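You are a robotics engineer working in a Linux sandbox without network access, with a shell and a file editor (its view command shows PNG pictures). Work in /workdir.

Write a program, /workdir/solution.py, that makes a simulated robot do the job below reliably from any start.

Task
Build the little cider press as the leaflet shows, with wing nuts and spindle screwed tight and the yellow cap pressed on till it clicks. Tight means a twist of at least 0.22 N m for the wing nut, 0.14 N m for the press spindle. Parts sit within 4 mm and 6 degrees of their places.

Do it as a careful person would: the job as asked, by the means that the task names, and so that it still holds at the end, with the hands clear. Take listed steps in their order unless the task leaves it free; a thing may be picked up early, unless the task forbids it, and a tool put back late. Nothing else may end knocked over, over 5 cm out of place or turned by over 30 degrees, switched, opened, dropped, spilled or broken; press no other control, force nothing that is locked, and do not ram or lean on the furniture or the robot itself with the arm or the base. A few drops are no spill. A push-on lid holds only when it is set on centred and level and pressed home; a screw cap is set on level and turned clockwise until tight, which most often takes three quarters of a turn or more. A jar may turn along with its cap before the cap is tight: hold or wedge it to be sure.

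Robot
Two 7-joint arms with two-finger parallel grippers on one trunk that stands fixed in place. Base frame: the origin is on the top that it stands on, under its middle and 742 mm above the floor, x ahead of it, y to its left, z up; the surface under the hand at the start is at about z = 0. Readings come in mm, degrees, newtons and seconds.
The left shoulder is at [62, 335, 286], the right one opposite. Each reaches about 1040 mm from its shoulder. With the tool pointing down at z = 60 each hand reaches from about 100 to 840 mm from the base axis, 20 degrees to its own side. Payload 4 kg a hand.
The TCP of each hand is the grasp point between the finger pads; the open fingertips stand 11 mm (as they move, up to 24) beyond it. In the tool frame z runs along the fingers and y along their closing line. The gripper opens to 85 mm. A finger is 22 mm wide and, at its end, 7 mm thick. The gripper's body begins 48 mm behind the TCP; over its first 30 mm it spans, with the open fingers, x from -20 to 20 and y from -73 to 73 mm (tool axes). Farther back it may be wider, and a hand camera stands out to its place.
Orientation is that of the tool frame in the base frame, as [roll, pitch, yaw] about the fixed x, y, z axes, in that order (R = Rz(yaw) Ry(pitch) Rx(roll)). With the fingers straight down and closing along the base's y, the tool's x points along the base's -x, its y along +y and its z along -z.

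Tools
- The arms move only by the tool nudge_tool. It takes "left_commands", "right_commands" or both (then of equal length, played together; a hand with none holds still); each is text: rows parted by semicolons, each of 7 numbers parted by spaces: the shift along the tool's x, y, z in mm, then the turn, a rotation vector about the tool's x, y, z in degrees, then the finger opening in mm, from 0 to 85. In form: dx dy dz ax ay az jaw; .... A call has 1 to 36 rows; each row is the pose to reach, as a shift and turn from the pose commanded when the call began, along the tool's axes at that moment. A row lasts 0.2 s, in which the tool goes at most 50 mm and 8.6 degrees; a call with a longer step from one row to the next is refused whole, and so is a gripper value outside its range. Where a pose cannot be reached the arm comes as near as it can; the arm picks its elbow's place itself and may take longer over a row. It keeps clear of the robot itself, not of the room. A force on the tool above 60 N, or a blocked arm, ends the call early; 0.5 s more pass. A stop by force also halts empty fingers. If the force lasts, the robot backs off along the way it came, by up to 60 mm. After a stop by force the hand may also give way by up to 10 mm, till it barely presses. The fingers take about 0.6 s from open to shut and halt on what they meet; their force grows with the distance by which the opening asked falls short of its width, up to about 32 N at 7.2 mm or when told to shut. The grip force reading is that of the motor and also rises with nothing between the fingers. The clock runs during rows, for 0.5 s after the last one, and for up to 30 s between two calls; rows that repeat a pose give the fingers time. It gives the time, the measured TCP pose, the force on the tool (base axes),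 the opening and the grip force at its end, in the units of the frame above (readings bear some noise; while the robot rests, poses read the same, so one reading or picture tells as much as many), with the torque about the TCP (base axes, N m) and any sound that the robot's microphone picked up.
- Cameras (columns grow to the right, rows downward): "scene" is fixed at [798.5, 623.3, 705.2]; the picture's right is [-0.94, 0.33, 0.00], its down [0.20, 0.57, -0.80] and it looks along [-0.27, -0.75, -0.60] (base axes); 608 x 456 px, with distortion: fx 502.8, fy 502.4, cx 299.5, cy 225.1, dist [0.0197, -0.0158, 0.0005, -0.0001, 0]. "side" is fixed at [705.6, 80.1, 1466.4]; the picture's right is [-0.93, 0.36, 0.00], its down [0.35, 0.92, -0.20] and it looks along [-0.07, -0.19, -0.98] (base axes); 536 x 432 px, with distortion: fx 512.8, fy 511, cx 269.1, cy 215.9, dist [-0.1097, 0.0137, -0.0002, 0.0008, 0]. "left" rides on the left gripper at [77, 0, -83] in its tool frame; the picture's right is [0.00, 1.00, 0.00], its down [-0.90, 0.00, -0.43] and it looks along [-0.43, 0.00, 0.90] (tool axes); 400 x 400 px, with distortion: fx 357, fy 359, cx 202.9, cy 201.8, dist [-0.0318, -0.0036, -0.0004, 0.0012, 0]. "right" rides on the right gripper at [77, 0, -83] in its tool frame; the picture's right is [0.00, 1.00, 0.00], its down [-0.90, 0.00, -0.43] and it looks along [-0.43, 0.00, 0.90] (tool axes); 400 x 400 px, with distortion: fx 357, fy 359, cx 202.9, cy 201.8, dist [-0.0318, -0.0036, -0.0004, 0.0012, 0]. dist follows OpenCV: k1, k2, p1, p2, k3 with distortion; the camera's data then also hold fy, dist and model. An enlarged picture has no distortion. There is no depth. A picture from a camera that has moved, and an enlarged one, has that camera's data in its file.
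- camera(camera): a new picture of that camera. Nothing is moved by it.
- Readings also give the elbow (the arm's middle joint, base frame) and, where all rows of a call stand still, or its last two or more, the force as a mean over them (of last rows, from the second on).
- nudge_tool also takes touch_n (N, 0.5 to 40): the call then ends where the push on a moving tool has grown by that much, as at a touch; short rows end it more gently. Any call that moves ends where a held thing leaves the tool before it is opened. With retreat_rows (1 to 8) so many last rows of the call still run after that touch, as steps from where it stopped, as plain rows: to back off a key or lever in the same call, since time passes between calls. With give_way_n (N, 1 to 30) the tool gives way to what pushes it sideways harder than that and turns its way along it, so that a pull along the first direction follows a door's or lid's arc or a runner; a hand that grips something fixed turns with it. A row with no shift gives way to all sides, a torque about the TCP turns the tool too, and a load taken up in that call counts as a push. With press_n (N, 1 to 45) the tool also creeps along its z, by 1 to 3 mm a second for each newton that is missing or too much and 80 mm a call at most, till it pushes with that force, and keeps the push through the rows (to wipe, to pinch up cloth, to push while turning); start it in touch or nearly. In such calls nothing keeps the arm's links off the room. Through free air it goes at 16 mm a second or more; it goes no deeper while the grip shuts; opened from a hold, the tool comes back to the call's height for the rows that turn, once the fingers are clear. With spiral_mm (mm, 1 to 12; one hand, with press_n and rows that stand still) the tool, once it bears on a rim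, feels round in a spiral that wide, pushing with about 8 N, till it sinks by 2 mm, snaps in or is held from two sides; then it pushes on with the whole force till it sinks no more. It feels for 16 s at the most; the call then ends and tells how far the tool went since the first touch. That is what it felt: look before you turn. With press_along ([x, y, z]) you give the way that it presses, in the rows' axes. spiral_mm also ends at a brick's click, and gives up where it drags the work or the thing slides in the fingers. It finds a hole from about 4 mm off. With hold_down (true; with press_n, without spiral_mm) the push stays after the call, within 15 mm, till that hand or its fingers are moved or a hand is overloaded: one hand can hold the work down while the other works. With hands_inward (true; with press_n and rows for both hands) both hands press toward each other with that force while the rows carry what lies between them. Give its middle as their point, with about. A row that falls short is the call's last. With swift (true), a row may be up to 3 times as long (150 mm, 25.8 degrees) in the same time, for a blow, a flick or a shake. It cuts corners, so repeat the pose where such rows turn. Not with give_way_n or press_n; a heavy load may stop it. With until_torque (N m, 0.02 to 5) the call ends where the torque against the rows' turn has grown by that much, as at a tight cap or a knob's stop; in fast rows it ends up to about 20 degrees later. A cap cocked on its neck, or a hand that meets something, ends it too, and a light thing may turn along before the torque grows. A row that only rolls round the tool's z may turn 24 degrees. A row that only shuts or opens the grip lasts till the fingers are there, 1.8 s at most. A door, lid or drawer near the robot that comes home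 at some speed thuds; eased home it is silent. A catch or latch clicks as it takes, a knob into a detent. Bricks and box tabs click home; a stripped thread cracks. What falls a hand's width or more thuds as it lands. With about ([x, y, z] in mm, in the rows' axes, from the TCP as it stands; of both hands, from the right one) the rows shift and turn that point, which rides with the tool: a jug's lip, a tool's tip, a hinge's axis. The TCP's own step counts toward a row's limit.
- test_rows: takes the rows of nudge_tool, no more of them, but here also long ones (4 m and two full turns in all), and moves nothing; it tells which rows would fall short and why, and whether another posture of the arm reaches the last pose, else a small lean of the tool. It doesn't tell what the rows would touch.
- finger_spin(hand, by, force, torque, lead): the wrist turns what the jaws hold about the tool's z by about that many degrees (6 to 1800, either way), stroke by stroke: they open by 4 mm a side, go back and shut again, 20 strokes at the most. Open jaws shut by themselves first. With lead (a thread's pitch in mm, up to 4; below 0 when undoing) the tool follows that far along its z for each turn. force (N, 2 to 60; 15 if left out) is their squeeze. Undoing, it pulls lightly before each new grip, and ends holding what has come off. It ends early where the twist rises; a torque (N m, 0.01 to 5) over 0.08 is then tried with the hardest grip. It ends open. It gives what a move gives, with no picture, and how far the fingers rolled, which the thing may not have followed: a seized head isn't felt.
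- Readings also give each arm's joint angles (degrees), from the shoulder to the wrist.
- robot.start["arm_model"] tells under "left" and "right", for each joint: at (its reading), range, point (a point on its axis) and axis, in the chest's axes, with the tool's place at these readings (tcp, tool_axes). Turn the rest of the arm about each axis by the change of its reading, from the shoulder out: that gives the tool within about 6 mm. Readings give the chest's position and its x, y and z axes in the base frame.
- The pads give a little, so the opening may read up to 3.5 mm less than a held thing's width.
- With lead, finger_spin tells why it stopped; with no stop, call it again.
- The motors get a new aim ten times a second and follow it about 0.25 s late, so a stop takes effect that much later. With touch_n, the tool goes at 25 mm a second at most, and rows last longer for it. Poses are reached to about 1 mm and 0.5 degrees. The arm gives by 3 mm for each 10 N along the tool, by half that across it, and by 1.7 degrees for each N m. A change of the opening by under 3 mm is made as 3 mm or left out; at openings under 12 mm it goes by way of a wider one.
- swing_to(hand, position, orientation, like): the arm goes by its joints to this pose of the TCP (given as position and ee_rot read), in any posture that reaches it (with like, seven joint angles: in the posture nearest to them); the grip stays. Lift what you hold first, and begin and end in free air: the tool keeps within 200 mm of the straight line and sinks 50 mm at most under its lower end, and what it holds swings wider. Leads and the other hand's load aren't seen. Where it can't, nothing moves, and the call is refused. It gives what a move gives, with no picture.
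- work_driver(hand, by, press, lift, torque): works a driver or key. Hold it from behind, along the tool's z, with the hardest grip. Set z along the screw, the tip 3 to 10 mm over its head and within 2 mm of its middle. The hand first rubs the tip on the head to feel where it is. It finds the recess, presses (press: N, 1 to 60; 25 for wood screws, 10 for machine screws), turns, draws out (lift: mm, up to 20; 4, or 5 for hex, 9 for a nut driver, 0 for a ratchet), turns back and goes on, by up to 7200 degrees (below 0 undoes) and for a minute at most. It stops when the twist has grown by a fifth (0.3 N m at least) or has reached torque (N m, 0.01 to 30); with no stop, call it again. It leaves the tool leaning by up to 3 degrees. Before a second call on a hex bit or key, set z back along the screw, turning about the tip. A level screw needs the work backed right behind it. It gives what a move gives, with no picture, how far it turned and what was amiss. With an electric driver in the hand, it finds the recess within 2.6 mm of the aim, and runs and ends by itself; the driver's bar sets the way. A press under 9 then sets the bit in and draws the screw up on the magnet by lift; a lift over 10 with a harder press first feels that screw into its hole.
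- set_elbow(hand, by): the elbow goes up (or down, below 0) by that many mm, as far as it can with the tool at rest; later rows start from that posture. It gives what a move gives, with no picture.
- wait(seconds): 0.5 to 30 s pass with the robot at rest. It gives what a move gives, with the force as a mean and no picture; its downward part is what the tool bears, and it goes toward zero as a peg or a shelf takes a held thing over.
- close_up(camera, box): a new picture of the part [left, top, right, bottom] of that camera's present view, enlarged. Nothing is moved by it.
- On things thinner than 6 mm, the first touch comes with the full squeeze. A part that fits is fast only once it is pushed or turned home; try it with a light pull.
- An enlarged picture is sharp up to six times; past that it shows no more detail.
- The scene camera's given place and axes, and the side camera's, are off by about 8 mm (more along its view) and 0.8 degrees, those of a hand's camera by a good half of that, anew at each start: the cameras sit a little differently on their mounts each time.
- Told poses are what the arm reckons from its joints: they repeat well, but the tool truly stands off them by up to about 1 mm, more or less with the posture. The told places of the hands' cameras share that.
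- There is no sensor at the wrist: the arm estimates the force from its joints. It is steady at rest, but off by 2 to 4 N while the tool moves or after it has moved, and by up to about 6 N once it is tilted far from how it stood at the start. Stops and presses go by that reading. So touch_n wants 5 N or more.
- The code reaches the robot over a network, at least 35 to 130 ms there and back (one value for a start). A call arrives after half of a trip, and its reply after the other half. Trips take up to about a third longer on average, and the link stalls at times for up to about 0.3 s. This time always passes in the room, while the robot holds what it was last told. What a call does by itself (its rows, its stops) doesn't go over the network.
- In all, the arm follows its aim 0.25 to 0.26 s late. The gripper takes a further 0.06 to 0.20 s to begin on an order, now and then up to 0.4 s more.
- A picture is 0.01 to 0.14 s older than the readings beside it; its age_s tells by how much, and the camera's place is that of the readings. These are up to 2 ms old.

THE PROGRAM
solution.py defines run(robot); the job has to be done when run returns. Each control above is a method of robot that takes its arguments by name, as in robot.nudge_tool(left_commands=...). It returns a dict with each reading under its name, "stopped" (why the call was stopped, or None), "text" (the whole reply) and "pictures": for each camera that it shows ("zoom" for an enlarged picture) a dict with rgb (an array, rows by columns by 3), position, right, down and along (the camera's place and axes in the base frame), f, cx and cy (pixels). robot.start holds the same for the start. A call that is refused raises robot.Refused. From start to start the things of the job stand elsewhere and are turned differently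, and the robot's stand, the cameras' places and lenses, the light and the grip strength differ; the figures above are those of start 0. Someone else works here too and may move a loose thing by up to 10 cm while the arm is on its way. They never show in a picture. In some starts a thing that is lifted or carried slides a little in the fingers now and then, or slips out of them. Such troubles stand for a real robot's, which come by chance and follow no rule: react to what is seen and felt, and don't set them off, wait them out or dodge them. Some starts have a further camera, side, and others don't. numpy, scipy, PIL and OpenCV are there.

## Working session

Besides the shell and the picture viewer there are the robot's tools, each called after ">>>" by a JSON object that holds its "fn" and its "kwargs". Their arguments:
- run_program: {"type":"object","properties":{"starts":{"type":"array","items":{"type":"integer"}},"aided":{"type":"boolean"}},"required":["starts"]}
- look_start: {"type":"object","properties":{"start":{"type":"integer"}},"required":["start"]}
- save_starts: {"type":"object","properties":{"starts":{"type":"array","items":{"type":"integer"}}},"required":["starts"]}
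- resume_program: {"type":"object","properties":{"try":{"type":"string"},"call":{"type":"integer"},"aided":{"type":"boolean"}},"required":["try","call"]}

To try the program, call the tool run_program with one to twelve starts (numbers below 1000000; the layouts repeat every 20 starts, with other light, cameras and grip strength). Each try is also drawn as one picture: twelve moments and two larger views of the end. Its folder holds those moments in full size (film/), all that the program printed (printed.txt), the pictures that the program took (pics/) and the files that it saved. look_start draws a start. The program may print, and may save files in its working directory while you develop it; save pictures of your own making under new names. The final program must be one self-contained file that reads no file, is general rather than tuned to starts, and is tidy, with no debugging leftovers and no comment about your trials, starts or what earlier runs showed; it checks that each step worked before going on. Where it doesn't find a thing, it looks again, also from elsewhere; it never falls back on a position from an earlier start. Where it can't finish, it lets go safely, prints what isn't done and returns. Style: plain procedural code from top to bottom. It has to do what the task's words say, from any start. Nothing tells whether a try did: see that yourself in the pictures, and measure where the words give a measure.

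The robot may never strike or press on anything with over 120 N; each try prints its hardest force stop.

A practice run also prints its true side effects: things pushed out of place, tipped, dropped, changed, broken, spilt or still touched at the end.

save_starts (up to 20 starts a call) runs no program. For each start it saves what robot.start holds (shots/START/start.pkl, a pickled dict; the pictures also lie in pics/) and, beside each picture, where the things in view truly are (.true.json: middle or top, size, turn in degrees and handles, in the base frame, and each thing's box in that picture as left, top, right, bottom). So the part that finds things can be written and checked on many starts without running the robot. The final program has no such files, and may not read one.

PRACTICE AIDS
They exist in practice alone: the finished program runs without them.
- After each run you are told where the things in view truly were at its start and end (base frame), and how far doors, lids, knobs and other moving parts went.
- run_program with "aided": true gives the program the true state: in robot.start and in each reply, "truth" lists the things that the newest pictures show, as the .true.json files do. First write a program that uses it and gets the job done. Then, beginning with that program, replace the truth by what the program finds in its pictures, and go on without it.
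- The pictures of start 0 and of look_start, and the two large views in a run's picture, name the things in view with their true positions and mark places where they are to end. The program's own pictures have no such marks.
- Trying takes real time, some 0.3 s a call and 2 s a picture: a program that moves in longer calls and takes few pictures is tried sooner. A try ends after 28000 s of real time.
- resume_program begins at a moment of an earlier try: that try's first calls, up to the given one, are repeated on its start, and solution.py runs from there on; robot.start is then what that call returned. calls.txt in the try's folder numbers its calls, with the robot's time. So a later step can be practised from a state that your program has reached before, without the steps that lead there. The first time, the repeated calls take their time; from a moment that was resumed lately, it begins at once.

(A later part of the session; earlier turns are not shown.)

```bash
cd /workdir; cat src/40_motion.py
```

```text
# ---------------------------------------------------------------- what is known

def note(reply):
    """Keeps the readings of a reply."""
    state["sounds"] += str(reply.get("heard", ""))
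    for hand in HANDS:
        if hand + "_position" in reply:
            roll, pitch, yaw = reply[hand + "_ee_rot"]
            state[hand].update(pose=pose(*reply[hand + "_position"], yaw, pitch, roll), width=reply[hand + "_width"],
                               force=np.array(reply.get(hand + "_mean force", reply[hand + "_contact_force"])),
                               torque=np.array(reply[hand + "_ft_torque"]), joints=reply[hand + "_joint angles"])
    return reply


def begin(robot):
    """built and shunned are in the press's frame, which each arm reckons a little differently.
    found holds the loose parts' places, and trail the point where a part that went astray was last."""
    state.clear()
    state.update(robot=robot, sounds="", built=[], shunned=[], found={name: [] for name in PARTS}, stands=[], trail=None,
                 searches=0, left={}, right={})
    note(robot.start)
    for hand in HANDS:
        arm, lens = state[hand], make_view(robot.start["pictures"][hand])
        mount = inv(arm["pose"]) @ lens["pose"]
        arm.update({"aim": arm["pose"], "jaw": 85, "load": None, "lens": lens, "mount": mount, "told mount": mount})


def standing(hand):
    """The press as far as it is built."""
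    return [(body_of(name), state[hand]["press"] @ place) for name, place in state["built"]]


def fixed_things(hand):
    return standing(hand) + [(body_of(name), state[hand]["press"] @ place) for name, place in state["shunned"]]


def loose_parts():
    return [(body_of(name), place) for name, places in state["found"].items() for place in places]


def missing(name):
    """How many parts of a kind are at no known place."""
    in_work = [built for built, _ in state["built"]] + [state[hand]["load"] for hand in HANDS]
    return PARTS[name]["count"] - in_work.count(name) - len(state["found"][name])


def headway():
    """How high things may stand whose places are not known."""
    if not state["built"]:
        return LEAFLET_TOP
    return BOARD + max([25] + [SHAPES[name]["height"] for name in PARTS if missing(name)])


def points_of(things):
    return np.vstack([np.zeros((0, 3))] + [moved(place, thing["points"]) for thing, place in things])


def held_pose(hand):
    return state[hand]["pose"] @ inv(state[hand]["grip"])


def check_load(hand):
    arm, name = state[hand], state[hand]["load"]
    if name and arm["width"] < 2:
        arm["load"], state["trail"] = None, middle_of(name, held_pose(hand))
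        raise Trouble(f"the {name} slipped out of the fingers")


# ---------------------------------------------------------------- what the arms can do

def azimuth(hand, place):
    x, y = place[:2, 3] - SHOULDER[hand][:2]
    return np.degrees(np.arctan2(y, x))


def wrist_offset(hand, tool):
    return tool[:3, 3] - HAND_LENGTH * tool[:3, 2] - SHOULDER[hand]


def headroom(hand, tool):
    """How much higher than this pose the tool can go."""
    x, y, z = wrist_offset(hand, tool)
    return max(0.0, np.sqrt(max(0.0, REACH ** 2 - x * x - y * y)) - z)


def wrist_angles(hand, tool):
    """About how far the last three joints are from their middles at this pose, with the elbow up."""
    x, y, z = wrist_offset(hand, tool)
    stretch = norm([x, y, z])
    bend = np.arccos(np.clip((FOREARM ** 2 + stretch ** 2 - UPPER_ARM ** 2) / (2 * FOREARM * stretch), -1, 1))
    turn = pose(yaw=np.degrees(np.arctan2(y, x)), pitch=np.degrees(np.arccos(z / stretch) + bend)).T @ tool
    return np.degrees([np.arctan2(turn[1, 2], turn[0, 2]), np.arccos(np.clip(turn[2, 2], -1, 1)), np.arctan2(turn[2, 1], turn[2, 0])])


def wrist_turn(hand, tool):
    return wrist_angles(hand, tool)[2]


def strain(hand, tool):
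    """A cost that grows with the tool's lean and towards the limits of the arm, and is BARRED beyond them."""
    offset, lean = wrist_offset(hand, tool), 180 - tilt_of(tool)
    crossing = (offset + SHOULDER[hand])[1] * (1 if hand == "right" else -1)
    if lean > STEEPEST_LEAN or not 265 < norm(offset) < REACH or norm(offset[:2]) < 150 or offset[0] < 30 or crossing > 100 + offset[0] * 0.6:
        return BARRED
    swing, bend, turn = np.abs(wrist_angles(hand, tool))
    if swing > 120 or not 15 < bend < 110 or turn > 158:
        return BARRED
    return (2 * (lean > 4) + lean / 8 + max(0, norm(offset) - 660, 340 - norm(offset)) / 12
            + (max(0, turn - 70) + max(0, swing - 50)) / 25 + max(0, turn - 135) / 2 + max(0, crossing - 150) / 20)


def nearest_hand(place):
    return min(HANDS, key=lambda hand: strain(hand, downward(*place[:2, 3], 230, azimuth(hand, place)))
               + norm(place[:2, 3] - SHOULDER[hand][:2]) / 1000)


# ---------------------------------------------------------------- moving

def send(hand, poses, jaw=None, **options):
    """Moves the tool through the poses, and keeps track of where it is commanded to be. Gives the reply."""
    arm = state[hand]
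    jaw = arm["jaw"] if jaw is None else jaw
    text = "; ".join(" ".join(f"{value:.3f}" for value in [*six_of(inv(arm["aim"]) @ step), jaw]) for step in poses)
    reply = note(state["robot"].nudge_tool(**{hand + "_commands": text}, **options))
    aim, way = poses[-1], poses[-1][:3, 3] - arm["aim"][:3, 3]
    if reply["stopped"] and "touch_n" in options:
        aim = pose(*way * (way @ (arm["pose"] - aim)[:3, 3]) / (way @ way)) @ aim
    elif reply["stopped"] or np.abs(six_of(inv(aim) @ arm["pose"])[3:]).max() > 4:
        aim = arm["pose"]
    arm.update(aim=aim, jaw=jaw)
    check_load(hand)
    return reply


def between(start, end, step=45.0):
    """Poses along the straight way, the last of them the end."""
    change = six_of(inv(start) @ end)
    count = int(max(norm(change[:3]) / step, norm(change[3:]) / 8)) + 1
    return [start @ twist(change * (k + 1) / count) for k in range(count)]


def follow(hand, poses, jaw=None):
    """Moves through free air, where the readings also tell how true the kept aim is."""
    arm = state[hand]
    while poses:
        poses = between(arm["aim"], poses[0]) + poses[1:]
        reply = send(hand, poses[:21], jaw)
        error, poses = six_of(inv(arm["aim"]) @ arm["pose"]), poses[21:]
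        arm["aim"] = arm["aim"] @ twist(error * (1.0 if np.abs(error).max() > 1.5 else 0.3))
        if reply["stopped"]:
            raise Trouble(f"the {hand} hand was {reply['stopped']}")


def glide(hand, target, jaw=None, step=45.0):
    follow(hand, between(state[hand]["aim"], target, step), jaw)


def lift(hand, height):
    glide(hand, raised(state[hand]["aim"], np.clip(height, 0, headroom(hand, state[hand]["aim"]))), step=25)


def feel(hand, target, force=8):
    """Goes slowly to the target. Tells whether it got there without touching anything."""
    poses = between(state[hand]["aim"], target, 4.5)
    return not any(send(hand, poses[first:first + 36], touch_n=force)["stopped"] for first in range(0, len(poses), 36))


def set_jaw(hand, jaw):
    send(hand, [state[hand]["aim"]] * 2, jaw)


def clear_heights(hand, way):
    """For each tool pose of a way, the height at which the hand and its load pass over what may be under them."""
    arm, body = state[hand], hand_shape(12, 85)["points"][::3]
    if arm["load"]:
        body = np.r_[body, moved(inv(arm["grip"]), SHAPES[arm["load"]]["points"][::2])]
    tops, least = points_of(fixed_things(hand) + loose_parts() + state["stands"]), headway()
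    tops, heights = tops[tops[:, 2] > least], []
    for tool in way:
        points = moved(tool, body)
        under = np.where(cdist(points[:, :2], tops[:, :2]) < 32, tops[:, 2], 0).max(axis=1, initial=least)
        heights.append(tool[2, 3] + max(0.0, np.max(under + 18 - points[:, 2])))
    return np.minimum(np.maximum.accumulate(heights), np.maximum.accumulate(heights[::-1])[::-1])


def arched(hand, way):
    """The way raised to clear what is under it, as far as the arm can."""
    return [raised(tool, min(height - tool[2, 3], headroom(hand, tool))) for tool, height in zip(way, clear_heights(hand, way))]


def carrying_way(hand, way):
    """Of a way and some that bow to its sides, the one that keeps the load lowest and over the board."""
    options, side = [], np.cross((way[-1] - way[0])[:3, 3], [0, 0, 1])
    for bow in (0, -0.15, 0.15, -0.3, 0.3):
        bowed = arched(hand, [pose(*side * bow * np.sin(share)) @ tool for tool, share in zip(way, np.linspace(0, np.pi, len(way)))])
        _, outward, heights = moved(inv(state[hand]["press"]), np.array(bowed)[:, :3, 3]).T
        if bow == 0 or max(strain(hand, tool) for tool in bowed) < BARRED:
            options.append((heights.mean() + 50 * abs(bow) + 2 * max(0, np.abs(outward - 50).max() - 130), bowed))
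    return min(options, key=lambda option: option[0])[1]


def travel(hand, target, jaw=None):
    """Goes up, across above everything on the way, and down to the target; with a load it goes gently."""
    arm = state[hand]
    start, joint = arm["aim"], arm["joints"][6] * (1 if hand == "right" else -1)
    swing = wrist_turn(hand, target) - joint - wrapped(wrist_turn(hand, start) - joint) + azimuth(hand, target) - azimuth(hand, start)
    swing += wrapped(heading(target) - heading(start) - swing)
    first, last = (six_of(inv(downward(*end[:3, 3], heading(end))) @ end) for end in (start, target))
    shares = np.linspace(0, 1, int(max(gap(start, target) / (17 if arm["load"] else 30), (abs(swing) + norm(last - first)) / 7)) + 2)
    way = [downward(*(start + share * (target - start))[:3, 3], heading(start) + share * swing) @ twist(first + share * (last - first))
           for share in shares]
    poses = [start]
    for tool in (carrying_way if arm["load"] else arched)(hand, way) + [target]:
        poses += between(poses[-1], tool, 25 if arm["load"] else 45)
    follow(hand, poses[1:], jaw)
    if np.abs(six_of(inv(target) @ arm["pose"])).max() > 4:
        glide(hand, target)
    if np.abs(six_of(inv(target) @ arm["pose"])).max() > 6:
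        raise Trouble(f"the {hand} hand did not get to {target[:3, 3].round()}")


def is_parked(hand):
    return norm(state[hand]["pose"][:3, 3] - PARK[hand]) < 10


def park(hand):
    if not is_parked(hand):
        travel(hand, downward(*PARK[hand], azimuth(hand, pose(*PARK[hand]))), None if state[hand]["load"] else 85)


def use(hand):
    """Gets the other hand out of the way, and unwinds this one's arm if it nears the ends of its joints."""
    arm = state[hand]
    park(HANDS[1 - HANDS.index(hand)])
    if (max(abs(arm["joints"][k]) for k in (0, 2, 4)) > 115 or arm["joints"][1] < -25) and not arm["load"]:
        park(hand)
        lift(hand, 60)
        tool = raised(arm["aim"], 10)
        plain = [azimuth(hand, tool) * (1 if hand == "right" else -1), 15, 0, 75, 0, 90, 0]
        note(state["robot"].swing_to(hand=hand, position=tool[:3, 3].tolist(), orientation=[180, 0, heading(tool)], like=plain))
        arm["aim"] = arm["pose"]
    return hand


# ---------------------------------------------------------------- looking

def look(hand, point=None, radius=None):
    """A view from the hand's camera, enlarged to the radius about a point if one is given."""
    arm = state[hand]
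    note(state["robot"].wait(seconds=0.5))
    size = arm["lens"]["rgb"].shape[0]
    corner, side = np.zeros(2), size
    if point is not None:
        view = dict(arm["lens"], pose=arm["pose"] @ arm["mount"])
        side = int(np.clip(2 * arm["lens"]["f"] * radius / norm(point - view["pose"][:3, 3]), size / 6, size))
        corner = np.clip(project(view, point) - side / 2, 0, size - side)
    left, top = corner.astype(int).tolist()
    view = make_view(state["robot"].close_up(camera=hand, box=[left, top, left + side, top + side])["pictures"]["zoom"])
    tool = view["pose"] @ inv(arm["told mount"])
    tool[:3, 3] = arm["pose"][:3, 3]
    view.update(tool=tool, pose=tool @ arm["mount"], fingers=[(finger_shape(arm["width"]), tool)])
    return view


def viewpoint(hand, point, yaw, distance, lean=0.0):
    """The tool pose from which the camera looks at a point; a lean turns the view towards straight down."""
    tool = downward(0, 0, 0, yaw) @ pose(pitch=lean)
    camera = tool @ state[hand]["mount"]
    tool[:3, 3] = point - camera[:3, 3] - distance * camera[:3, 2]
    return tool


def look_around(hand, point, radius, count, lean=0):
    """Up to count views of what lies within the radius of a point, from sides as far apart as the arm can manage."""
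    tools, views, things = [], [], fixed_things(hand) + loose_parts()
    for turn in (-115, -80, -40, 0, 40, 80, 115):
        options = (viewpoint(hand, point, azimuth(hand, pose(*point)) + turn, max(2 * radius, 230) + farther, lean + more)
                   for farther in (0, 70, 140) for more in (0, 12, -12, 24))
        options = [tool for tool in options if strain(hand, tool) < BARRED and abs(wrist_turn(hand, tool)) < 140
                   and lowest_of_hand(tool) > headway() and clearance(hand_shape(12, 85), tool, things) > 12]
        if options:
            tools.append(min(options, key=lambda tool: hidden(point[None], (tool @ state[hand]["mount"])[:3, 3], standing(hand))[0]))
    tools.sort(key=lambda tool: wrist_turn(hand, tool) * np.sign(-wrist_turn(hand, state[hand]["aim"]) or 1))
    for k in np.unique(np.linspace(0, len(tools) - 1, count).round().astype(int)) if tools else ():
        with contextlib.suppress(Trouble):
            travel(use(hand), tools[k], 85)
            views.append(look(hand, point, radius))
    return views
```

```bash
cd /workdir; cat src/50_find.py
```

```text
# ---------------------------------------------------------------- finding the press

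def redness(rgb):
    red, green, blue = np.moveaxis(rgb.astype(np.float32) + 12, 2, 0)
    return (red > 1.9 * green) & (green < 1.35 * blue)


def press_guesses():
    """Places where the fixed cameras show something like the press's red base, the likeliest first."""
    guesses, thing = [], SHAPES["sockets"]
    for name in ("scene", "side"):
        if name in state["robot"].start["pictures"]:
            picture = state["robot"].camera(camera=name)["pictures"][name]
            lens = np.array([[picture["f"], 0, picture["cx"]], [0, picture.get("fy", picture["f"]), picture["cy"]], [0, 0, 1]])
            view = make_view(dict(picture, rgb=cv2.undistort(picture["rgb"], lens, np.array(picture.get("dist", [0] * 5), float))))
            view["slant"] = 4
            for place in sweep([view], thing, upright_turns(thing, 0, 3), pose(450), (450, 450), 3, most=4):
                ring = project(view, moved(place, np.vstack([circle(radius, FLOOR) for radius in (25, 45, 78)])))
                red = sample(redness(view["rgb"]).astype(np.float32), ring[None]).mean()
                guesses.append((match_quality([view], thing, place) + 0.5 * red, place))
    guesses = [place for _, place in sorted(guesses, key=lambda guess: -guess[0])]
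    return guesses[:3] + [pose(450, y) for y in (0, -200, 200)]


def sight_press(hand, guess):
    """The press's pose from a look at the guessed place, or None."""
    travel(hand, viewpoint(hand, guess[:3, 3] + [0, 0, FLOOR], azimuth(hand, guess), 370, 15), 85)
    views, thing = [look(hand)], SHAPES["sockets"]
    starts = sweep(views, thing, upright_turns(thing, 0, 1.5), pose(*guess[:2, 3]), (150, 150), 1.5, most=2)
    place, quality = best_fit(views, thing, starts, (5, 5, 4, 0.5, 0.5, 4), reaches=(4, 3, 2))
    return pose(*place[:2, 3], 0, yaw_of(place) + 180 * (place[:2, 1] @ place[:2, 3] < 0)) if quality > 0.3 else None


def calibrate(hand):
    """Fits the camera's mount and the press's pose, as this arm reckons it, to views of the floor's stripes."""
    arm, views, stripes = state[hand], [], SHAPES["stripes"]
    press = arm["press"]
    floor, middle = press[:3, 3] + [0, 0, FLOOR], azimuth(hand, press)
    for turn, side in ((-90, 1), (-30, -1), (30, 1), (90, -1)):
        travel(hand, downward(*press[:2, 3], 262, middle + turn) @ pose(y=55 * side), 85)
        views.append(look(hand, floor, 75))
    glide(hand, downward(*press[:2, 3], 262, middle + 90))
    for turn in (90, 30, -30, -90):
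        glide(hand, downward(*press[:2, 3], 170, middle + turn))
        views.append(look(hand, floor, 65))
    lift(hand, 90)
    spread = np.array([4, 4, 4, 0.5, 0.5, 0.5, 20, 20, 10])

    def placed(values):
        values = values * spread
        return arm["told mount"] @ twist(values[:6]), press @ pose(values[6], values[7], 0, values[8])

    def errors(values):
        mount, place = placed(values)
        return np.concatenate([misfit(dict(view, pose=view["tool"] @ mount), place, found) / 0.3
                               for view, found in zip(views, matches)] + [values])

    matches = []
    for view in views:
        rough = sweep([view], SHAPES["sockets"], [(pose(z=-18), np.arange(-3, 3.1, 1))], press, (22, 22), 1.2, 36)[0]
        matches.append(edge_matches(view, stripes, fit([view], stripes, rough, (2, 2, 5, 0.5, 0.5, 1), (1.2, 0.8))[0], 0.6))
    values = np.zeros(9)
    for _ in range(3):
        values = least_squares(errors, values, loss="soft_l1").x
        mount, place = placed(values)
        for view in views:
            view["pose"] = view["tool"] @ mount
        matches = [edge_matches(view, stripes, place, 0.7) for view in views]
    if match_quality(views, stripes, place) < 0.5:
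        return False
    arm.update(mount=mount, press=place)
    return True


def find_press():
    for hand in HANDS:
        park(hand)
    for guess in press_guesses():
        first = use(nearest_hand(guess))
        second = HANDS[1 - HANDS.index(first)]
        state[first]["press"] = sight_press(first, guess)
        if state[first]["press"] is not None:
            state.update(built=[("base", np.eye(4))],
                         shunned=[("table", np.eye(4))] + [("leaflet's space", pose(x)) for x in (-250, 250)])
            if calibrate(first):
                state[second]["press"] = state[first]["press"]
                if calibrate(use(second)) or calibrate(second):
                    return
            state.update(built=[], shunned=[])
    raise Trouble("the press's base was not found")


# ---------------------------------------------------------------- finding the parts

def stand_under(name, place):
    """What holds such a part upright on the board, as a list of things."""
    return [(SHAPES[name + "'s stand"], place)] if name + "'s stand" in SHAPES and tilt_of(place) < 8 else []


def is_possible(name, place):
    """Whether a part could lie so: resting on something, and not inside anything."""
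    things = fixed_things("left") + loose_parts() + (state["stands"] if tilt_of(place) > 8 else [])
    room = clearance(body_of(name), place, things)
    core = min(distance_from(thing, moved(inv(at), middle_of(name, place)[None])) for thing, at in things)
    return room > -6.5 and core > 2 and (room < 6 or lowest(name, place) < 35)


def settled(name, place):
    """The place made exactly level and set on the board if it is nearly so, or else just clear of what is under it."""
    if name in REVERSIBLE and tilt_of(place) > 90:
        place = upended(name, place)
    if tilt_of(place) < 4:
        x, y, z = middle_of(name, place) - SHAPES[name]["middle"]
        place = pose(x, y, BOARD if abs(z - BOARD) < 3.5 else z, yaw_of(place))
    return raised(place, np.clip(-clearance(body_of(name), place, fixed_things("left")), 0, 3))


def judged(views, name, start, freedom):
    """A part's pose refined from a start, and how sure it is. A lying stave has a plain face, unlike the racks' slats."""
    thing, others = SHAPES[name], standing("left") + loose_parts() + stand_under(name, start)
    place, quality = fit(views, thing, start, freedom, (3, 2, 1.2), others)
    if name == "stave" and tilt_of(place) > 8:
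        quality -= 0.02 * max(0, mottling(views, thing, place, others) - 10)
    return place, quality * (quality > 0.15 and is_possible(name, place))


def variants(name, place, tipped):
    """Poses that look much like this one from above: spun about the part's own axis, or perhaps tipped about its top."""
    thing, place = SHAPES[name], upended(name, place) if name in REVERSIBLE and tilt_of(place) > 90 else place
    if name in THREADS:
        level = pose(*middle_of(name, place), yaw_of(place)) @ pose(*-thing["middle"]) if tilt_of(place) < 12 else place
        return [place] + [level @ pose(yaw=yaw) for yaw in range(0, thing["period"], 15)]
    if name == "stave" and tipped and tilt_of(place) < 25:
        top = place @ pose(z=thing["height"])
        return [top @ pose(pitch=pitch, roll=roll) @ pose(z=-thing["height"]) for pitch, roll in itertools.product(range(-12, 13, 4), repeat=2)]
    return [place]


def clearest(views, name, starts, tipped, count):
    """Up to count different poses of a part, refined from starts, with how sure each is; the surest first."""
    freedom, found = (3, 3, 3, 6, 6, 6) if tipped else (3, 3, 0.1, 0.1, 0.1, 6), []
    for place, quality in sorted((judged(views, name, start, freedom) for start in starts), key=lambda fitted: -fitted[1]):
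        if len(found) < count + 2 and all(norm(middle_of(name, place) - middle_of(name, other)) > 20 for other, _ in found):
            tries = [judged(views, name, start, freedom) for start in variants(name, place, tipped)]
            found.append(max(tries + [(place, quality)], key=lambda fitted: fitted[1]))
    return sorted(found, key=lambda fitted: -fitted[1])[:count]


def spot(views, name, area, spans, heights=None, count=1):
    """Up to count places in an area where views show such a part, the clearest first: upright on the board,
    or else turned any way, with its lowest point at or between some heights."""
    thing, rise = SHAPES[name], 0
    step = 2.5 if name == "beam" else np.clip(thing["radius"] / 16, 1.5, 2.5 if heights else 1.5)
    if not heights:
        turns = upright_turns(thing, BOARD, step)
    elif name in RESTS:
        turns = resting_turns(name, heights)
    else:
        turns, rise = any_turns(name, min(heights), step), np.ptp(heights) + 10
    starts = sweep(views, thing, turns, area, spans, step, rise, 150 if rise or count > 2 else 80,
                   standing("left") + loose_parts(), None if rise else 6.5)
    found = clearest(views, name, starts, bool(heights), count)
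    return [place for place, quality in found if quality > max(0.22 if heights else 0.17, 0.5 * found[0][1])]


def find_leaflet(side):
    """Keeps the hands out of all the space behind one side of the press, or just off the leaflet if it shows clearly."""
    area, thing = state["left"]["press"] @ pose(170 * side, -220), SHAPES["leaflet"]
    state["shunned"] = [(name, place) for name, place in state["shunned"] if place[0, 3] * side >= 0]
    views = look_around(use(nearest_hand(area)), area[:3, 3] + [0, 0, 60], 270, 4)
    starts = sweep(views, thing, [(np.eye(4), np.arange(-40, 41))], area, (240, 140), 6, most=20, apart=30)
    place, quality = best_fit(views, thing, starts, (8, 8, 2, 1, 1, 2), reaches=(12, 8, 6, 4, 3))
    if quality > 0.45:
        state["shunned"] = [("table", np.eye(4)), ("leaflet", inv(state["left"]["press"]) @ place)]


def survey():
    """Looks over the board on both sides of the press, and then closer at the parts of which there are several.
    The leaflet stands behind the side that is free of staves."""
    press, views = state["left"]["press"], []
    stations = [press @ pose(along, 60, BOARD) for along in (-340, -120, 120, 340)]
    for hand in sorted(HANDS, key=is_parked):
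        for station in (station for station in stations if nearest_hand(station) == hand):
            for turn in (-30, 30):
                tool = viewpoint(hand, station[:3, 3], azimuth(hand, station) + turn, 430, 15)
                if strain(hand, tool) < BARRED:
                    travel(use(hand), tool, 85)
                    views.append(look(hand))
    for name in sorted(PARTS, key=lambda name: (PARTS[name]["count"], -SHAPES[name]["radius"])):
        count = PARTS[name]["count"]
        places = spot(views, name, press @ pose(y=60), (480, 210), count=count)
        if count > 1 and places:
            group = np.mean([middle_of(name, place) for place in places if gap(place, places[0]) < 200], axis=0)
            close = look_around(nearest_hand(pose(*group)), group + [0, 0, SHAPES[name]["height"] / 4], 135, 3 + count // 4, 6)
            places = spot(close, name, pose(*group[:2]), (150, 150), count=count) or places
        state["found"][name] = sorted((settled(name, place) for place in places), key=lambda place: gap(place, press))
        state["stands"] += [stand for place in state["found"][name] for stand in stand_under(name, place)]
    if state["found"]["stave"]:
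        find_leaflet(-np.sign(sum((inv(press) @ place)[0, 3] for place in state["found"]["stave"])))


def pin_down(hand, name, guess):
    """The pose of a part, turned any way, from close views of where it seems to be; or None."""
    thing, starts = SHAPES[name], [guess]
    views = look_around(hand, middle_of(name, guess), thing["radius"] + 15, 3, 6)
    step = np.clip(thing["radius"] / 16, 1.0, 2.5)
    if views and thing["radius"] < 60:
        turns = any_turns(name, lowest(name, guess) - 6, step)
        starts += sweep(views, thing, turns, pose(*middle_of(name, guess)[:2]), (12, 12), step, 12, 30, standing(hand))
    place, quality = clearest(views, name, starts, True, 1)[0]
    return settled(name, place) if quality > 0.45 else None


def search(name, point, rejected):
    """Looks round a point for a missing part: upright on the board, lying low, or on the press.
    Tells whether it found one, which then comes first among those found."""
    hand, area, press = nearest_hand(pose(*point)), pose(*point[:2]), state["left"]["press"]
    tops = {round(moved(place, part["corners"])[:, 2].max()) for thing, place in standing(hand) for part in thing["solids"]}
    stages = [(area, (140, 140), None), (area, (140, 140), [0, BOARD, 27])]
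    stages += [(press, (135, 100), [top for top in tops if top > 30])] * int(gap(area, press) < 150)
    views = look_around(hand, np.r_[point[:2], 25 * len(stages) - 25], 175, 4, 6)
    state["searches"] += 1
    for area, spans, heights in stages if views else ():
        for guess in spot(views, name, area, spans, heights, 2 if heights else 1):
            if all(norm(middle_of(name, guess) - middle) > 8 for middle in rejected):
                place = pin_down(hand, name, guess)
                if place is not None:
                    state["found"][name].insert(0, place)
                    return True
                rejected.append(middle_of(name, guess))
    return False


def whereabouts(name):
    """The next place to try for a part, or None. One that has gone astray is searched for outwards from its trail,
    and all over the table once no other of its kind is left."""
    press, trail, places = state["left"]["press"], state["trail"], state["found"][name]
    if missing(name) and (trail is not None or not places):
        points = [moved(press, np.array([x, y, 0])) for x in range(-400, 401, 200) for y in (-200, -20, 150)]
        points.sort(key=lambda point: gap(pose(*point), press if trail is None else pose(*trail)))
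        points, rejected = [trail] * (trail is not None) + points, []
        for point in points[:5] if places else points:
            if state["searches"] >= MOST_SEARCHES or search(name, point, rejected):
                break
    state["trail"] = None
    return places.pop(0) if places else None


def inspect(hand, name, guess):
    """The exact pose of a part from a close look at where it should be, or None."""
    thing, middle, lying = SHAPES[name], middle_of(name, guess), tilt_of(guess) > 1
    views, area = [look(hand, middle, thing["radius"] + 12)], pose(*middle[:2])
    yaws = np.arange(-30, 31, 5) if thing["period"] or lying else [0]
    starts = [guess] + sweep(views, thing, [(inv(area) @ guess, yaws)], area, (14, 14), 0.7, most=2)
    freedom = (2, 2, 1.5, 1, 1, 3) if lying else (3, 3, 0.1, 0.1, 0.1, 4 * bool(thing["period"]))
    others = standing(hand) + loose_parts() + stand_under(name, guess)
    place, quality = best_fit(views, thing, starts, freedom, others=others)
    if name in THREADS and not lying:
        place, quality = best_fit(views, thing, variants(name, place, False), freedom, others=others)
        place = place @ pose(yaw=wrapped(yaw_of(inv(guess) @ place), thing["period"]) - yaw_of(inv(guess) @ place))
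    return place if quality > 0.45 else None
```

```bash
cd /workdir; cat src/60_handle.py
```

```text
# ---------------------------------------------------------------- choosing a grip
# A grip is the tool's pose in the part's frame. Goals are pairs of a cost and a pose in the press's frame.

def skew_of(pinch):
    """How far the faces that the two pads meet stand to either side of the closing line."""
    return pinch["width"] / 2 * np.tan(np.radians(wrapped(pinch["yaw"], 90)))


def contact(pinch, grip):
    """How long a stretch of the pinched faces the pads meet."""
    x, z = np.mgrid[-10:11, 0:24].reshape(2, -1)
    pad = moved(grip, np.c_[x, 0 * x, fingertips(pinch["width"]) - z])
    pad = pad[(pad[:, 2] >= pinch["low"]) & (pad[:, 2] <= pinch["high"])]
    across = pad @ np.cross(grip[:3, 1], [0, 0, 1])
    faces = [pad[np.abs(across - side * skew_of(pinch)) <= max(pinch["length"], 1)] for side in (-1, 1)]
    return min(norm(np.ptp(face, axis=0)) if len(face) else 0.0 for face in faces)


def grips_of(name, place):
    """The ways to pinch a part that lies at a place: their costs, pinches and grips. A skew pinch goes right to the ground."""
    ground, slope = lowest(name, place), np.degrees(np.arctan2(place[2, 1], place[2, 0]))
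    for rank, pinch in enumerate(PINCHES[name]):
        tip, skew = fingertips(pinch["width"]), skew_of(pinch) != 0
        corners = np.array([[x, y * (pinch["opening"] / 2 + 7), tip] for x in (-11, 11) for y in (-1, 1)])
        if pinch["length"] == 0 or name == "hoop":
            yaws = (slope if tilt_of(place) > 2 else 0) + np.arange(0, 360, 30)
        else:
            yaws = (pinch["yaw"], pinch["yaw"] + 180)
        shifts = {"beam": [(x, 0) for x in (0, -40, 40, -75, 75, -110, 110)], "hoop": [(0, -HOOP_RADIUS), (0, HOOP_RADIUS)]}
        for yaw, lean in itertools.product(yaws, (-90, 90) if skew else range(-176, 177, 8)):
            turn = downward(0, 0, pinch["hold"] + 5 + 11 * abs(np.sin(np.radians(lean))), yaw)
            if tilt_of(place @ turn @ pose(pitch=lean)) < 180 - (10 if skew else STEEPEST_LEAN) or abs((place @ turn)[2, 1]) > 0.6:
                continue
            for (x, y), up in itertools.product(shifts.get(name, [(0, 0)]), (0, -4, -8, -14, -22, -44, 6, 13.5)):
                tool = place @ turn @ pose(x, y, -up, pitch=lean) @ pose(z=5 - tip)
                depth = ground - moved(tool, corners)[:, 2].min()
                grip = inv(place) @ raised(tool, depth + 0.3 if skew else max(0.0, depth + 1.8))
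                stretch = contact(pinch, grip)
                if stretch >= 4:
                    yield (12 if name == "nut" else 6) * rank + abs(x) / 8 + 3 * bool(up) + abs(up) / 3 + 2 * max(0, 8 - stretch), pinch, grip


def crowding(room, tool, things, weight):
    """A cost for coming near things with the hand; with a weight of BARRED they must not be touched."""
    free = clearance(room, tool, things)
    return max(0.0, 8 - free) / 2 + weight * (np.clip(2 - free, 0, 15) if weight < BARRED else free < 0)


def best_goal(hand, name, pinch, grip, goals, limit=BARRED):
    """The cost and the pose of the goal that suits a grip best, of those that cost less than the limit."""
    part, press, options, best = PARTS[name], state[hand]["press"], [], None
    for cost, goal in goals:
        tool = press @ goal @ grip
        cost += strain(hand, tool)
        if cost < limit:
            camera_outside = tool[:2, 0] @ (tool - press)[:2, 3] > 0
            options.append((cost + strain(hand, raised(tool, part["mouth"] + 15)) / 1.01 + 1.5 * camera_outside, press @ goal))
    for cost, goal in sorted(options, key=lambda option: option[0]):
        if cost < min(limit, 0.9 * BARRED):
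            room, tool = hand_shape(pinch["width"], pinch["width"] + 9), raised(goal @ grip, part["rest"] - 1)
            cost += crowding(room, tool, fixed_things(hand), BARRED) + crowding(room, tool, loose_parts(), 5)
            cost += BARRED * (clearance(body_of(name), raised(goal, part["rest"]), loose_parts()) < 2)
            limit, best = (cost, goal) if cost < limit else (limit, best)
    return limit, best


def stand_off(name, pinch, grip):
    """How far back along its axis the tool must be for the fingertips to be clear of the part."""
    points = moved(inv(grip), SHAPES[name]["points"])
    return fingertips(pinch["width"]) - points[np.abs(points[:, 0]) < 25, 2].min() + 8


def plan(name, guess, goals, failed):
    """The hand, the part's pose, the pinch and the grip that suit both its place and a goal, unlike the tool poses that keep failing."""
    options, best, limit = [], None, 0.9 * BARRED
    for place in [guess, upended(name, guess)] if name in REVERSIBLE and tilt_of(guess) > 30 else [guess]:
        for cost, pinch, grip in grips_of(name, place):
            tool = place @ grip
            cost += 8 * max(0, sum(np.abs(six_of(inv(tool) @ other)).max() < 7 for other in failed) - 1)
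            options += [(cost + strain(hand, tool) + 2 * is_parked(hand), hand, place, pinch, grip) for hand in HANDS]
    for cost, hand, place, pinch, grip in sorted(options, key=lambda option: option[0]):
        if cost >= limit:
            break
        tool, hover = place @ grip, place @ grip @ pose(z=-stand_off(name, pinch, grip) - 35)
        camera = tool @ state[hand]["mount"]
        cost += max(strain(hand, hover), strain(hand, raised(tool, 60))) / 1.01
        cost += 3 * (camera[2, 2] > -0.5 or hidden(middle_of(name, place)[None], camera[:3, 3], standing(hand) + loose_parts())[0])
        cost += best_goal(hand, name, pinch, grip, goals, limit - cost)[0] if cost < limit else 0
        for extra, opening in ((0, pinch["opening"]), (4, pinch["width"] + 9)):
            room = hand_shape(pinch["width"], opening)
            if cost + extra < limit - 0.5 and clearance(room, tool, [(body_of(name), place)]) > -0.5:
                extra += (crowding(room, tool, fixed_things(hand), BARRED) + crowding(room, hover, fixed_things(hand), BARRED)
                          + crowding(room, tool, loose_parts() + state["stands"], 5))
                if cost + extra < limit - 0.5:
                    limit, best = cost + extra, (hand, place, dict(pinch, opening=opening), grip)
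    return best


def resting_goals(name, near):
    """Free places on the board for a part to be gripped anew: upright if it can be, else as nearly so as it can.
    A squat part that is let go on the edge of its underside falls upright."""
    press, thing, things = state["left"]["press"], SHAPES[name], standing("left") + loose_parts() + state["stands"]
    taken = moved(inv(press), np.r_[points_of(things), [moved(at, other["middle"]) for other, at in things]])[:, :2]
    spots, goals = np.mgrid[-380:381:20, -70:131:20].reshape(2, -1).T, []
    costs = (norm(spots - middle_of(name, inv(press) @ near)[:2], axis=1) / 50 + np.abs(spots[:, 1] - 50) / 30
             - np.minimum(cdist(spots, taken).min(axis=1), 80) / 6)
    costs[hidden(moved(press, np.insert(spots, 2, BOARD + 2, axis=1)), np.array([0, 0, 1e6]), things)] = np.inf
    spins = range(0, 360, thing["period"] // 2 or 30)
    tilts = (90,) if name in ("stave", "block", "spindle") else (38, 90)
    turns = [np.eye(4), pose(pitch=180)] + [pose(pitch=tilt) @ pose(yaw=spin) for tilt in tilts for spin in spins]
    while len(goals) < 70 * len(turns) and costs.min() < np.inf:
        spot, cost = spots[costs.argmin()], costs.min() + 15
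        costs[norm(spots - spot, axis=1) < 70] = np.inf
        for yaw, turn in itertools.product(range(0, 360, 30), turns):
            goal = pose(*spot, 0, yaw) @ turn @ pose(*-thing["middle"])
            goal = raised(goal, BOARD - lowest(name, goal))
            if cdist(moved(goal, thing["points"][::4])[:, :2], taken[norm(taken - spot, axis=1) < thing["radius"] + 12]).min(initial=99) > 12:
                goals.append((cost + tilt_of(goal), goal))
    return goals


# ---------------------------------------------------------------- taking and placing

def holds(hand, pinch):
    return -4 < state[hand]["width"] - pinch["width"] < 3


def let_go(hand, opening, distance):
    """Opens the fingers and draws them back along the tool."""
    state[hand]["load"] = None
    set_jaw(hand, opening)
    glide(hand, state[hand]["aim"] @ pose(z=-distance), step=25)


def drag(name, place):
    """Draws a part towards free room with the shut fingertips on its top. Tells whether a hand could get there."""
    points, press = moved(place, body_of(name)["points"]), state["left"]["press"]
    tall = points_of(fixed_things("left") + loose_parts() + state["stands"])
    tall = tall[tall[:, 2] > points[:, 2].min() + 4, :2]
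    top = points[points[:, 2] > points[:, 2].max() - 2]
    top = top[norm(top - top.mean(axis=0), axis=1).argmin()] if name == "hoop" else top.mean(axis=0)
    way = max(circle(40, 0, sides=12), key=lambda way: sum(min(50, cdist((points + share * way)[::3, :2], tall).min()) for share in (0.2, 0.5, 1))
              - abs(moved(inv(press), top + way)[1] - 50) / 4 - abs(way @ place[:3, 0]) * (name in ("beam", "handle")))
    options = []
    for hand, yaw, pitch, roll in itertools.product(HANDS, range(0, 360, 30), (0, -18, 18, -36, 36), (0, -25, 25)):
        tool = downward(*top, yaw) @ pose(pitch=pitch, roll=roll) @ pose(z=-fingertips(0))
        ends = (tool, pose(*way) @ tool, raised(tool, 45))
        cost = max(strain(hand, end) for end in ends)
        if cost < BARRED:
            options.append((cost + max(crowding(hand_shape(0, 4), end, fixed_things(hand) + loose_parts(), BARRED) for end in ends), hand, tool))
    cost, hand, tool = min(options, key=lambda option: option[0], default=(BARRED, None, None))
    if cost < BARRED:
        state["trail"] = top + way
        travel(use(hand), raised(tool, 45), 0)
        feel(hand, raised(tool, -8), 6)
        send(hand, between(state[hand]["aim"], pose(*way) @ state[hand]["aim"], 2), press_n=6, press_along=(-tool[2, :3]).tolist())
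        lift(hand, 45)
    return cost < BARRED


def fetch(name, guess, goals, failed):
    """Lifts the part that lies at about the guessed place. Gives the hand that holds it. The hand wants to see
    the part between its fingers first, unless a search has just shown that it is there all the same."""
    way = plan(name, guess, goals, failed) or plan(name, guess, resting_goals(name, guess), failed)
    if way is None:
        if not drag(name, guess):
            state["found"][name].append(guess)
        raise Trouble(f"the {name} lies where the fingers cannot get at it")
    hand, guess, pinch, grip = way
    arm, back, wary = state[use(hand)], stand_off(name, pinch, grip), all(gap(guess @ grip, tool) > 25 for tool in failed)
    failed.append(guess @ grip)
    state["trail"] = middle_of(name, guess)
    travel(hand, guess @ grip @ pose(z=-back - 35), pinch["opening"])
    place = inspect(hand, name, guess)
    if place is None and wary:
        raise Trouble(f"the {name} is not where it was seen")
    place = guess if place is None else place
    if np.abs(six_of(inv(guess) @ place)).max() > 6:
        state["found"][name].insert(0, place)
        state["trail"] = None
        raise Trouble(f"the {name} has shifted")
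    if tilt_of(guess) > 1:
        place = raised(place, lowest(name, guess) - lowest(name, place))
    glide(hand, place @ grip @ pose(z=-back))
    feel(hand, place @ grip)
    seen = inspect(hand, name, place)
    if seen is None or gap(seen, place) > 3.5:
        seen = None if wary else place
    if seen is not None and norm((arm["pose"] - place @ grip)[:3, 3]) < 4:
        set_jaw(hand, 0)
    if arm["jaw"] > 0 or not holds(hand, pinch):
        let_go(hand, pinch["opening"], back + 20)
        raise Trouble(f"the {name} was not gripped")
    centred = inv(grip)
    centred[[0, 2], 3] = (inv(arm["pose"]) @ seen)[[0, 2], 3]
    arm.update(load=name, pinch=pinch, grip=inv(centred), source=seen)
    state["trail"] = None
    lift(hand, 18 + max([7] + [stand["height"] for stand, _ in stand_under(name, seen)]))
    return hand


def measure_hold(hand):
    """Finds from a picture how the part lies in the fingers now; it may have slid or swung. Gives the view."""
    arm, name = state[hand], state[hand]["load"]
    thing = SHAPES[name]
    view = look(hand, middle_of(name, held_pose(hand)), thing["radius"] + 12)
    check_load(hand)
    tool, others = view["tool"], standing(hand)
    expected = tool @ inv(arm["grip"])
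    pads = tool @ pose(z=fingertips(arm["width"]) - 6) @ pose(pitch=np.degrees(np.arctan2(-tool[2, 0], -tool[2, 2])))
    edges = visible_edges(thing, expected, view, others)
    slides = np.array([pads @ pose(x, 0, z, pitch=pitch) for x in range(-8, 9) for z in range(-5, 15) for pitch in range(-24, 25, 2)])
    slides = slides @ inv(pads) @ expected
    ranks = np.argsort(-agreement(view, slides, edges[::1 + len(edges) // 120], 2.0).mean(axis=1))
    spin = bool(thing["period"]) or abs(expected[:3, 2] @ pads[:3, 2]) < 0.9
    place, quality = fit([view], thing, expected, (0.7, 0.7, 1.5, 0.7, 1, 0.7 * spin), others=others, pivot=pads)
    slid, merit = best_fit([view], thing, slides[ranks[:40:8]], (2, 0.7, 3, 1.5, 4, 2 * spin), others=others, pivot=pads)
    if merit > quality + 0.12:
        place, quality = slid, merit
    if quality < 0.4 or not holds(hand, arm["pinch"]):
        raise Trouble(f"the {name} lies askew in the fingers")
    arm["grip"] = inv(place) @ tool
    return view


def tip_target(hand, point):
    """The aim that brings the middle of the held part's underside to a point, without turning the tool."""
    arm = state[hand]
    target = arm["aim"].copy()
    target[:3, 3] = point + (arm["pose"] - held_pose(hand))[:3, 3]
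    return target


def insert(hand, goal):
    """Lowers the held part into its place, as far as the fingers can follow it, and lets it go."""
    arm, name = state[hand], state[hand]["load"]
    part, width, hover = PARTS[name], arm["pinch"]["width"], PARTS[name]["mouth"] + 13
    travel(hand, raised(goal @ arm["grip"], hover + 2))
    for x, y in ((0, 0), (0, 0), (0, 0.8), (0, -0.8), (1.2, 0), (-1.2, 0), (0, 1.6), (0, -1.6), (2.4, 0), (-2.4, 0)):
        for _ in range(3):
            view = measure_hold(hand)
            turn = six_of(inv(goal) @ held_pose(hand))[3:]
            depth = next((depth for depth in np.arange(-3, part["mouth"], 0.5)
                          if clearance(hand_shape(width, width + 9), raised(goal @ arm["grip"], depth), standing(hand)) > 1.2), BARRED)
            if depth > part["rest"] + 1 or strain(hand, goal @ arm["grip"]) >= BARRED:
                raise Trouble(f"the {name} cannot be set in as it lies in the fingers")
            if norm(turn) > 0.8:
                glide(hand, raised(goal @ arm["grip"], hover))
            if norm(turn) < 3:
                break
        point = moved(pose(*goal[:3, 3], heading(arm["pose"])), np.array([x, y, 0]))
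        if name == "stave":
            others = standing(hand) + [(SHAPES[name], held_pose(hand))]
            seen, quality = fit([view], SHAPES["stripes"], arm["press"], (1, 1, 0, 0, 0, 0.1), (1.2, 0.8), others)
            point += (seen @ inv(arm["press"]) @ goal - goal)[:3, 3] * (quality > 0.6)
        glide(hand, tip_target(hand, point + [0, 0, hover - 2]))
        feel(hand, tip_target(hand, point + [0, 0, depth]), 7)
        height = held_pose(hand)[2, 3] - goal[2, 3]
        if height < max(part["rest"], depth + 1):
            let_go(hand, width + 9, stand_off(name, arm["pinch"], arm["grip"]) + 32)
            return
        lift(hand, hover - height)
        if height > part["mouth"] + 6:
            break
    raise Trouble(f"the {name} does not go in")


def resting_place(hand, goals):
    """Where to set the held part down, if possible so that the next grip can take it to a goal or turn it farther up."""
    arm, name = state[hand], state[hand]["load"]
    rests, places = resting_goals(name, held_pose(hand)), []
    while len(places) < 10:
        place = best_goal(hand, name, arm["pinch"], arm["grip"], rests)[1]
        if place is None:
            break
        if not goals or plan(name, place, goals + [rest for rest in rests if tilt_of(rest[1]) < tilt_of(place) - 45], []):
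            return place
        places.append(place)
        tried = inv(arm["press"]) @ place
        rests = [(cost + 3 * (gap(rest, tried) < 60), rest) for cost, rest in rests if not np.allclose(rest, tried)]
    return (places + [arm["source"]])[0]


def set_down(hand, goals=()):
    """Sets a part that is still held down on the board, or else on what is under it."""
    arm, name = state[hand], state[hand]["load"]
    if name:
        with contextlib.suppress(Trouble):
            travel(hand, raised(resting_place(hand, goals) @ arm["grip"], 30))
    if arm["load"]:
        feel(hand, raised(arm["aim"], -15 - lowest(name, held_pose(hand))), 6)
        state["trail"] = middle_of(name, held_pose(hand))
        let_go(hand, arm["pinch"]["opening"], stand_off(name, arm["pinch"], arm["grip"]) + 20)


def locate(views, hand, name, goal, low, high):
    """The pose of a part that has been let go between two heights above its goal, or None."""
    thing, others, starts = SHAPES[name], standing(hand), []
    for yaw in np.arange(0, thing["period"], 4) if name in ("nut", "spindle") else [0]:
        stack = np.array([raised(goal, z) @ pose(yaw=yaw) for z in np.arange(low, high + 0.1, 0.7)])
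        scores = sum(agreement(view, stack, visible_edges(thing, stack[0], view, others), 1.5).mean(axis=1) for view in views)
        starts += [(scores[k], stack[k]) for k in np.argsort(-scores)[:2]]
    starts = [start for _, start in sorted(starts, key=lambda start: -start[0])[:6]] + [goal]
    loose = 1.5 if name in ("hoop", "plate", "block") else 0.4
    place, quality = best_fit(views, thing, starts, (loose, loose, 2, 1, 1, 3 * bool(thing["period"])), others=others)
    return place if quality > 0.35 else None
```

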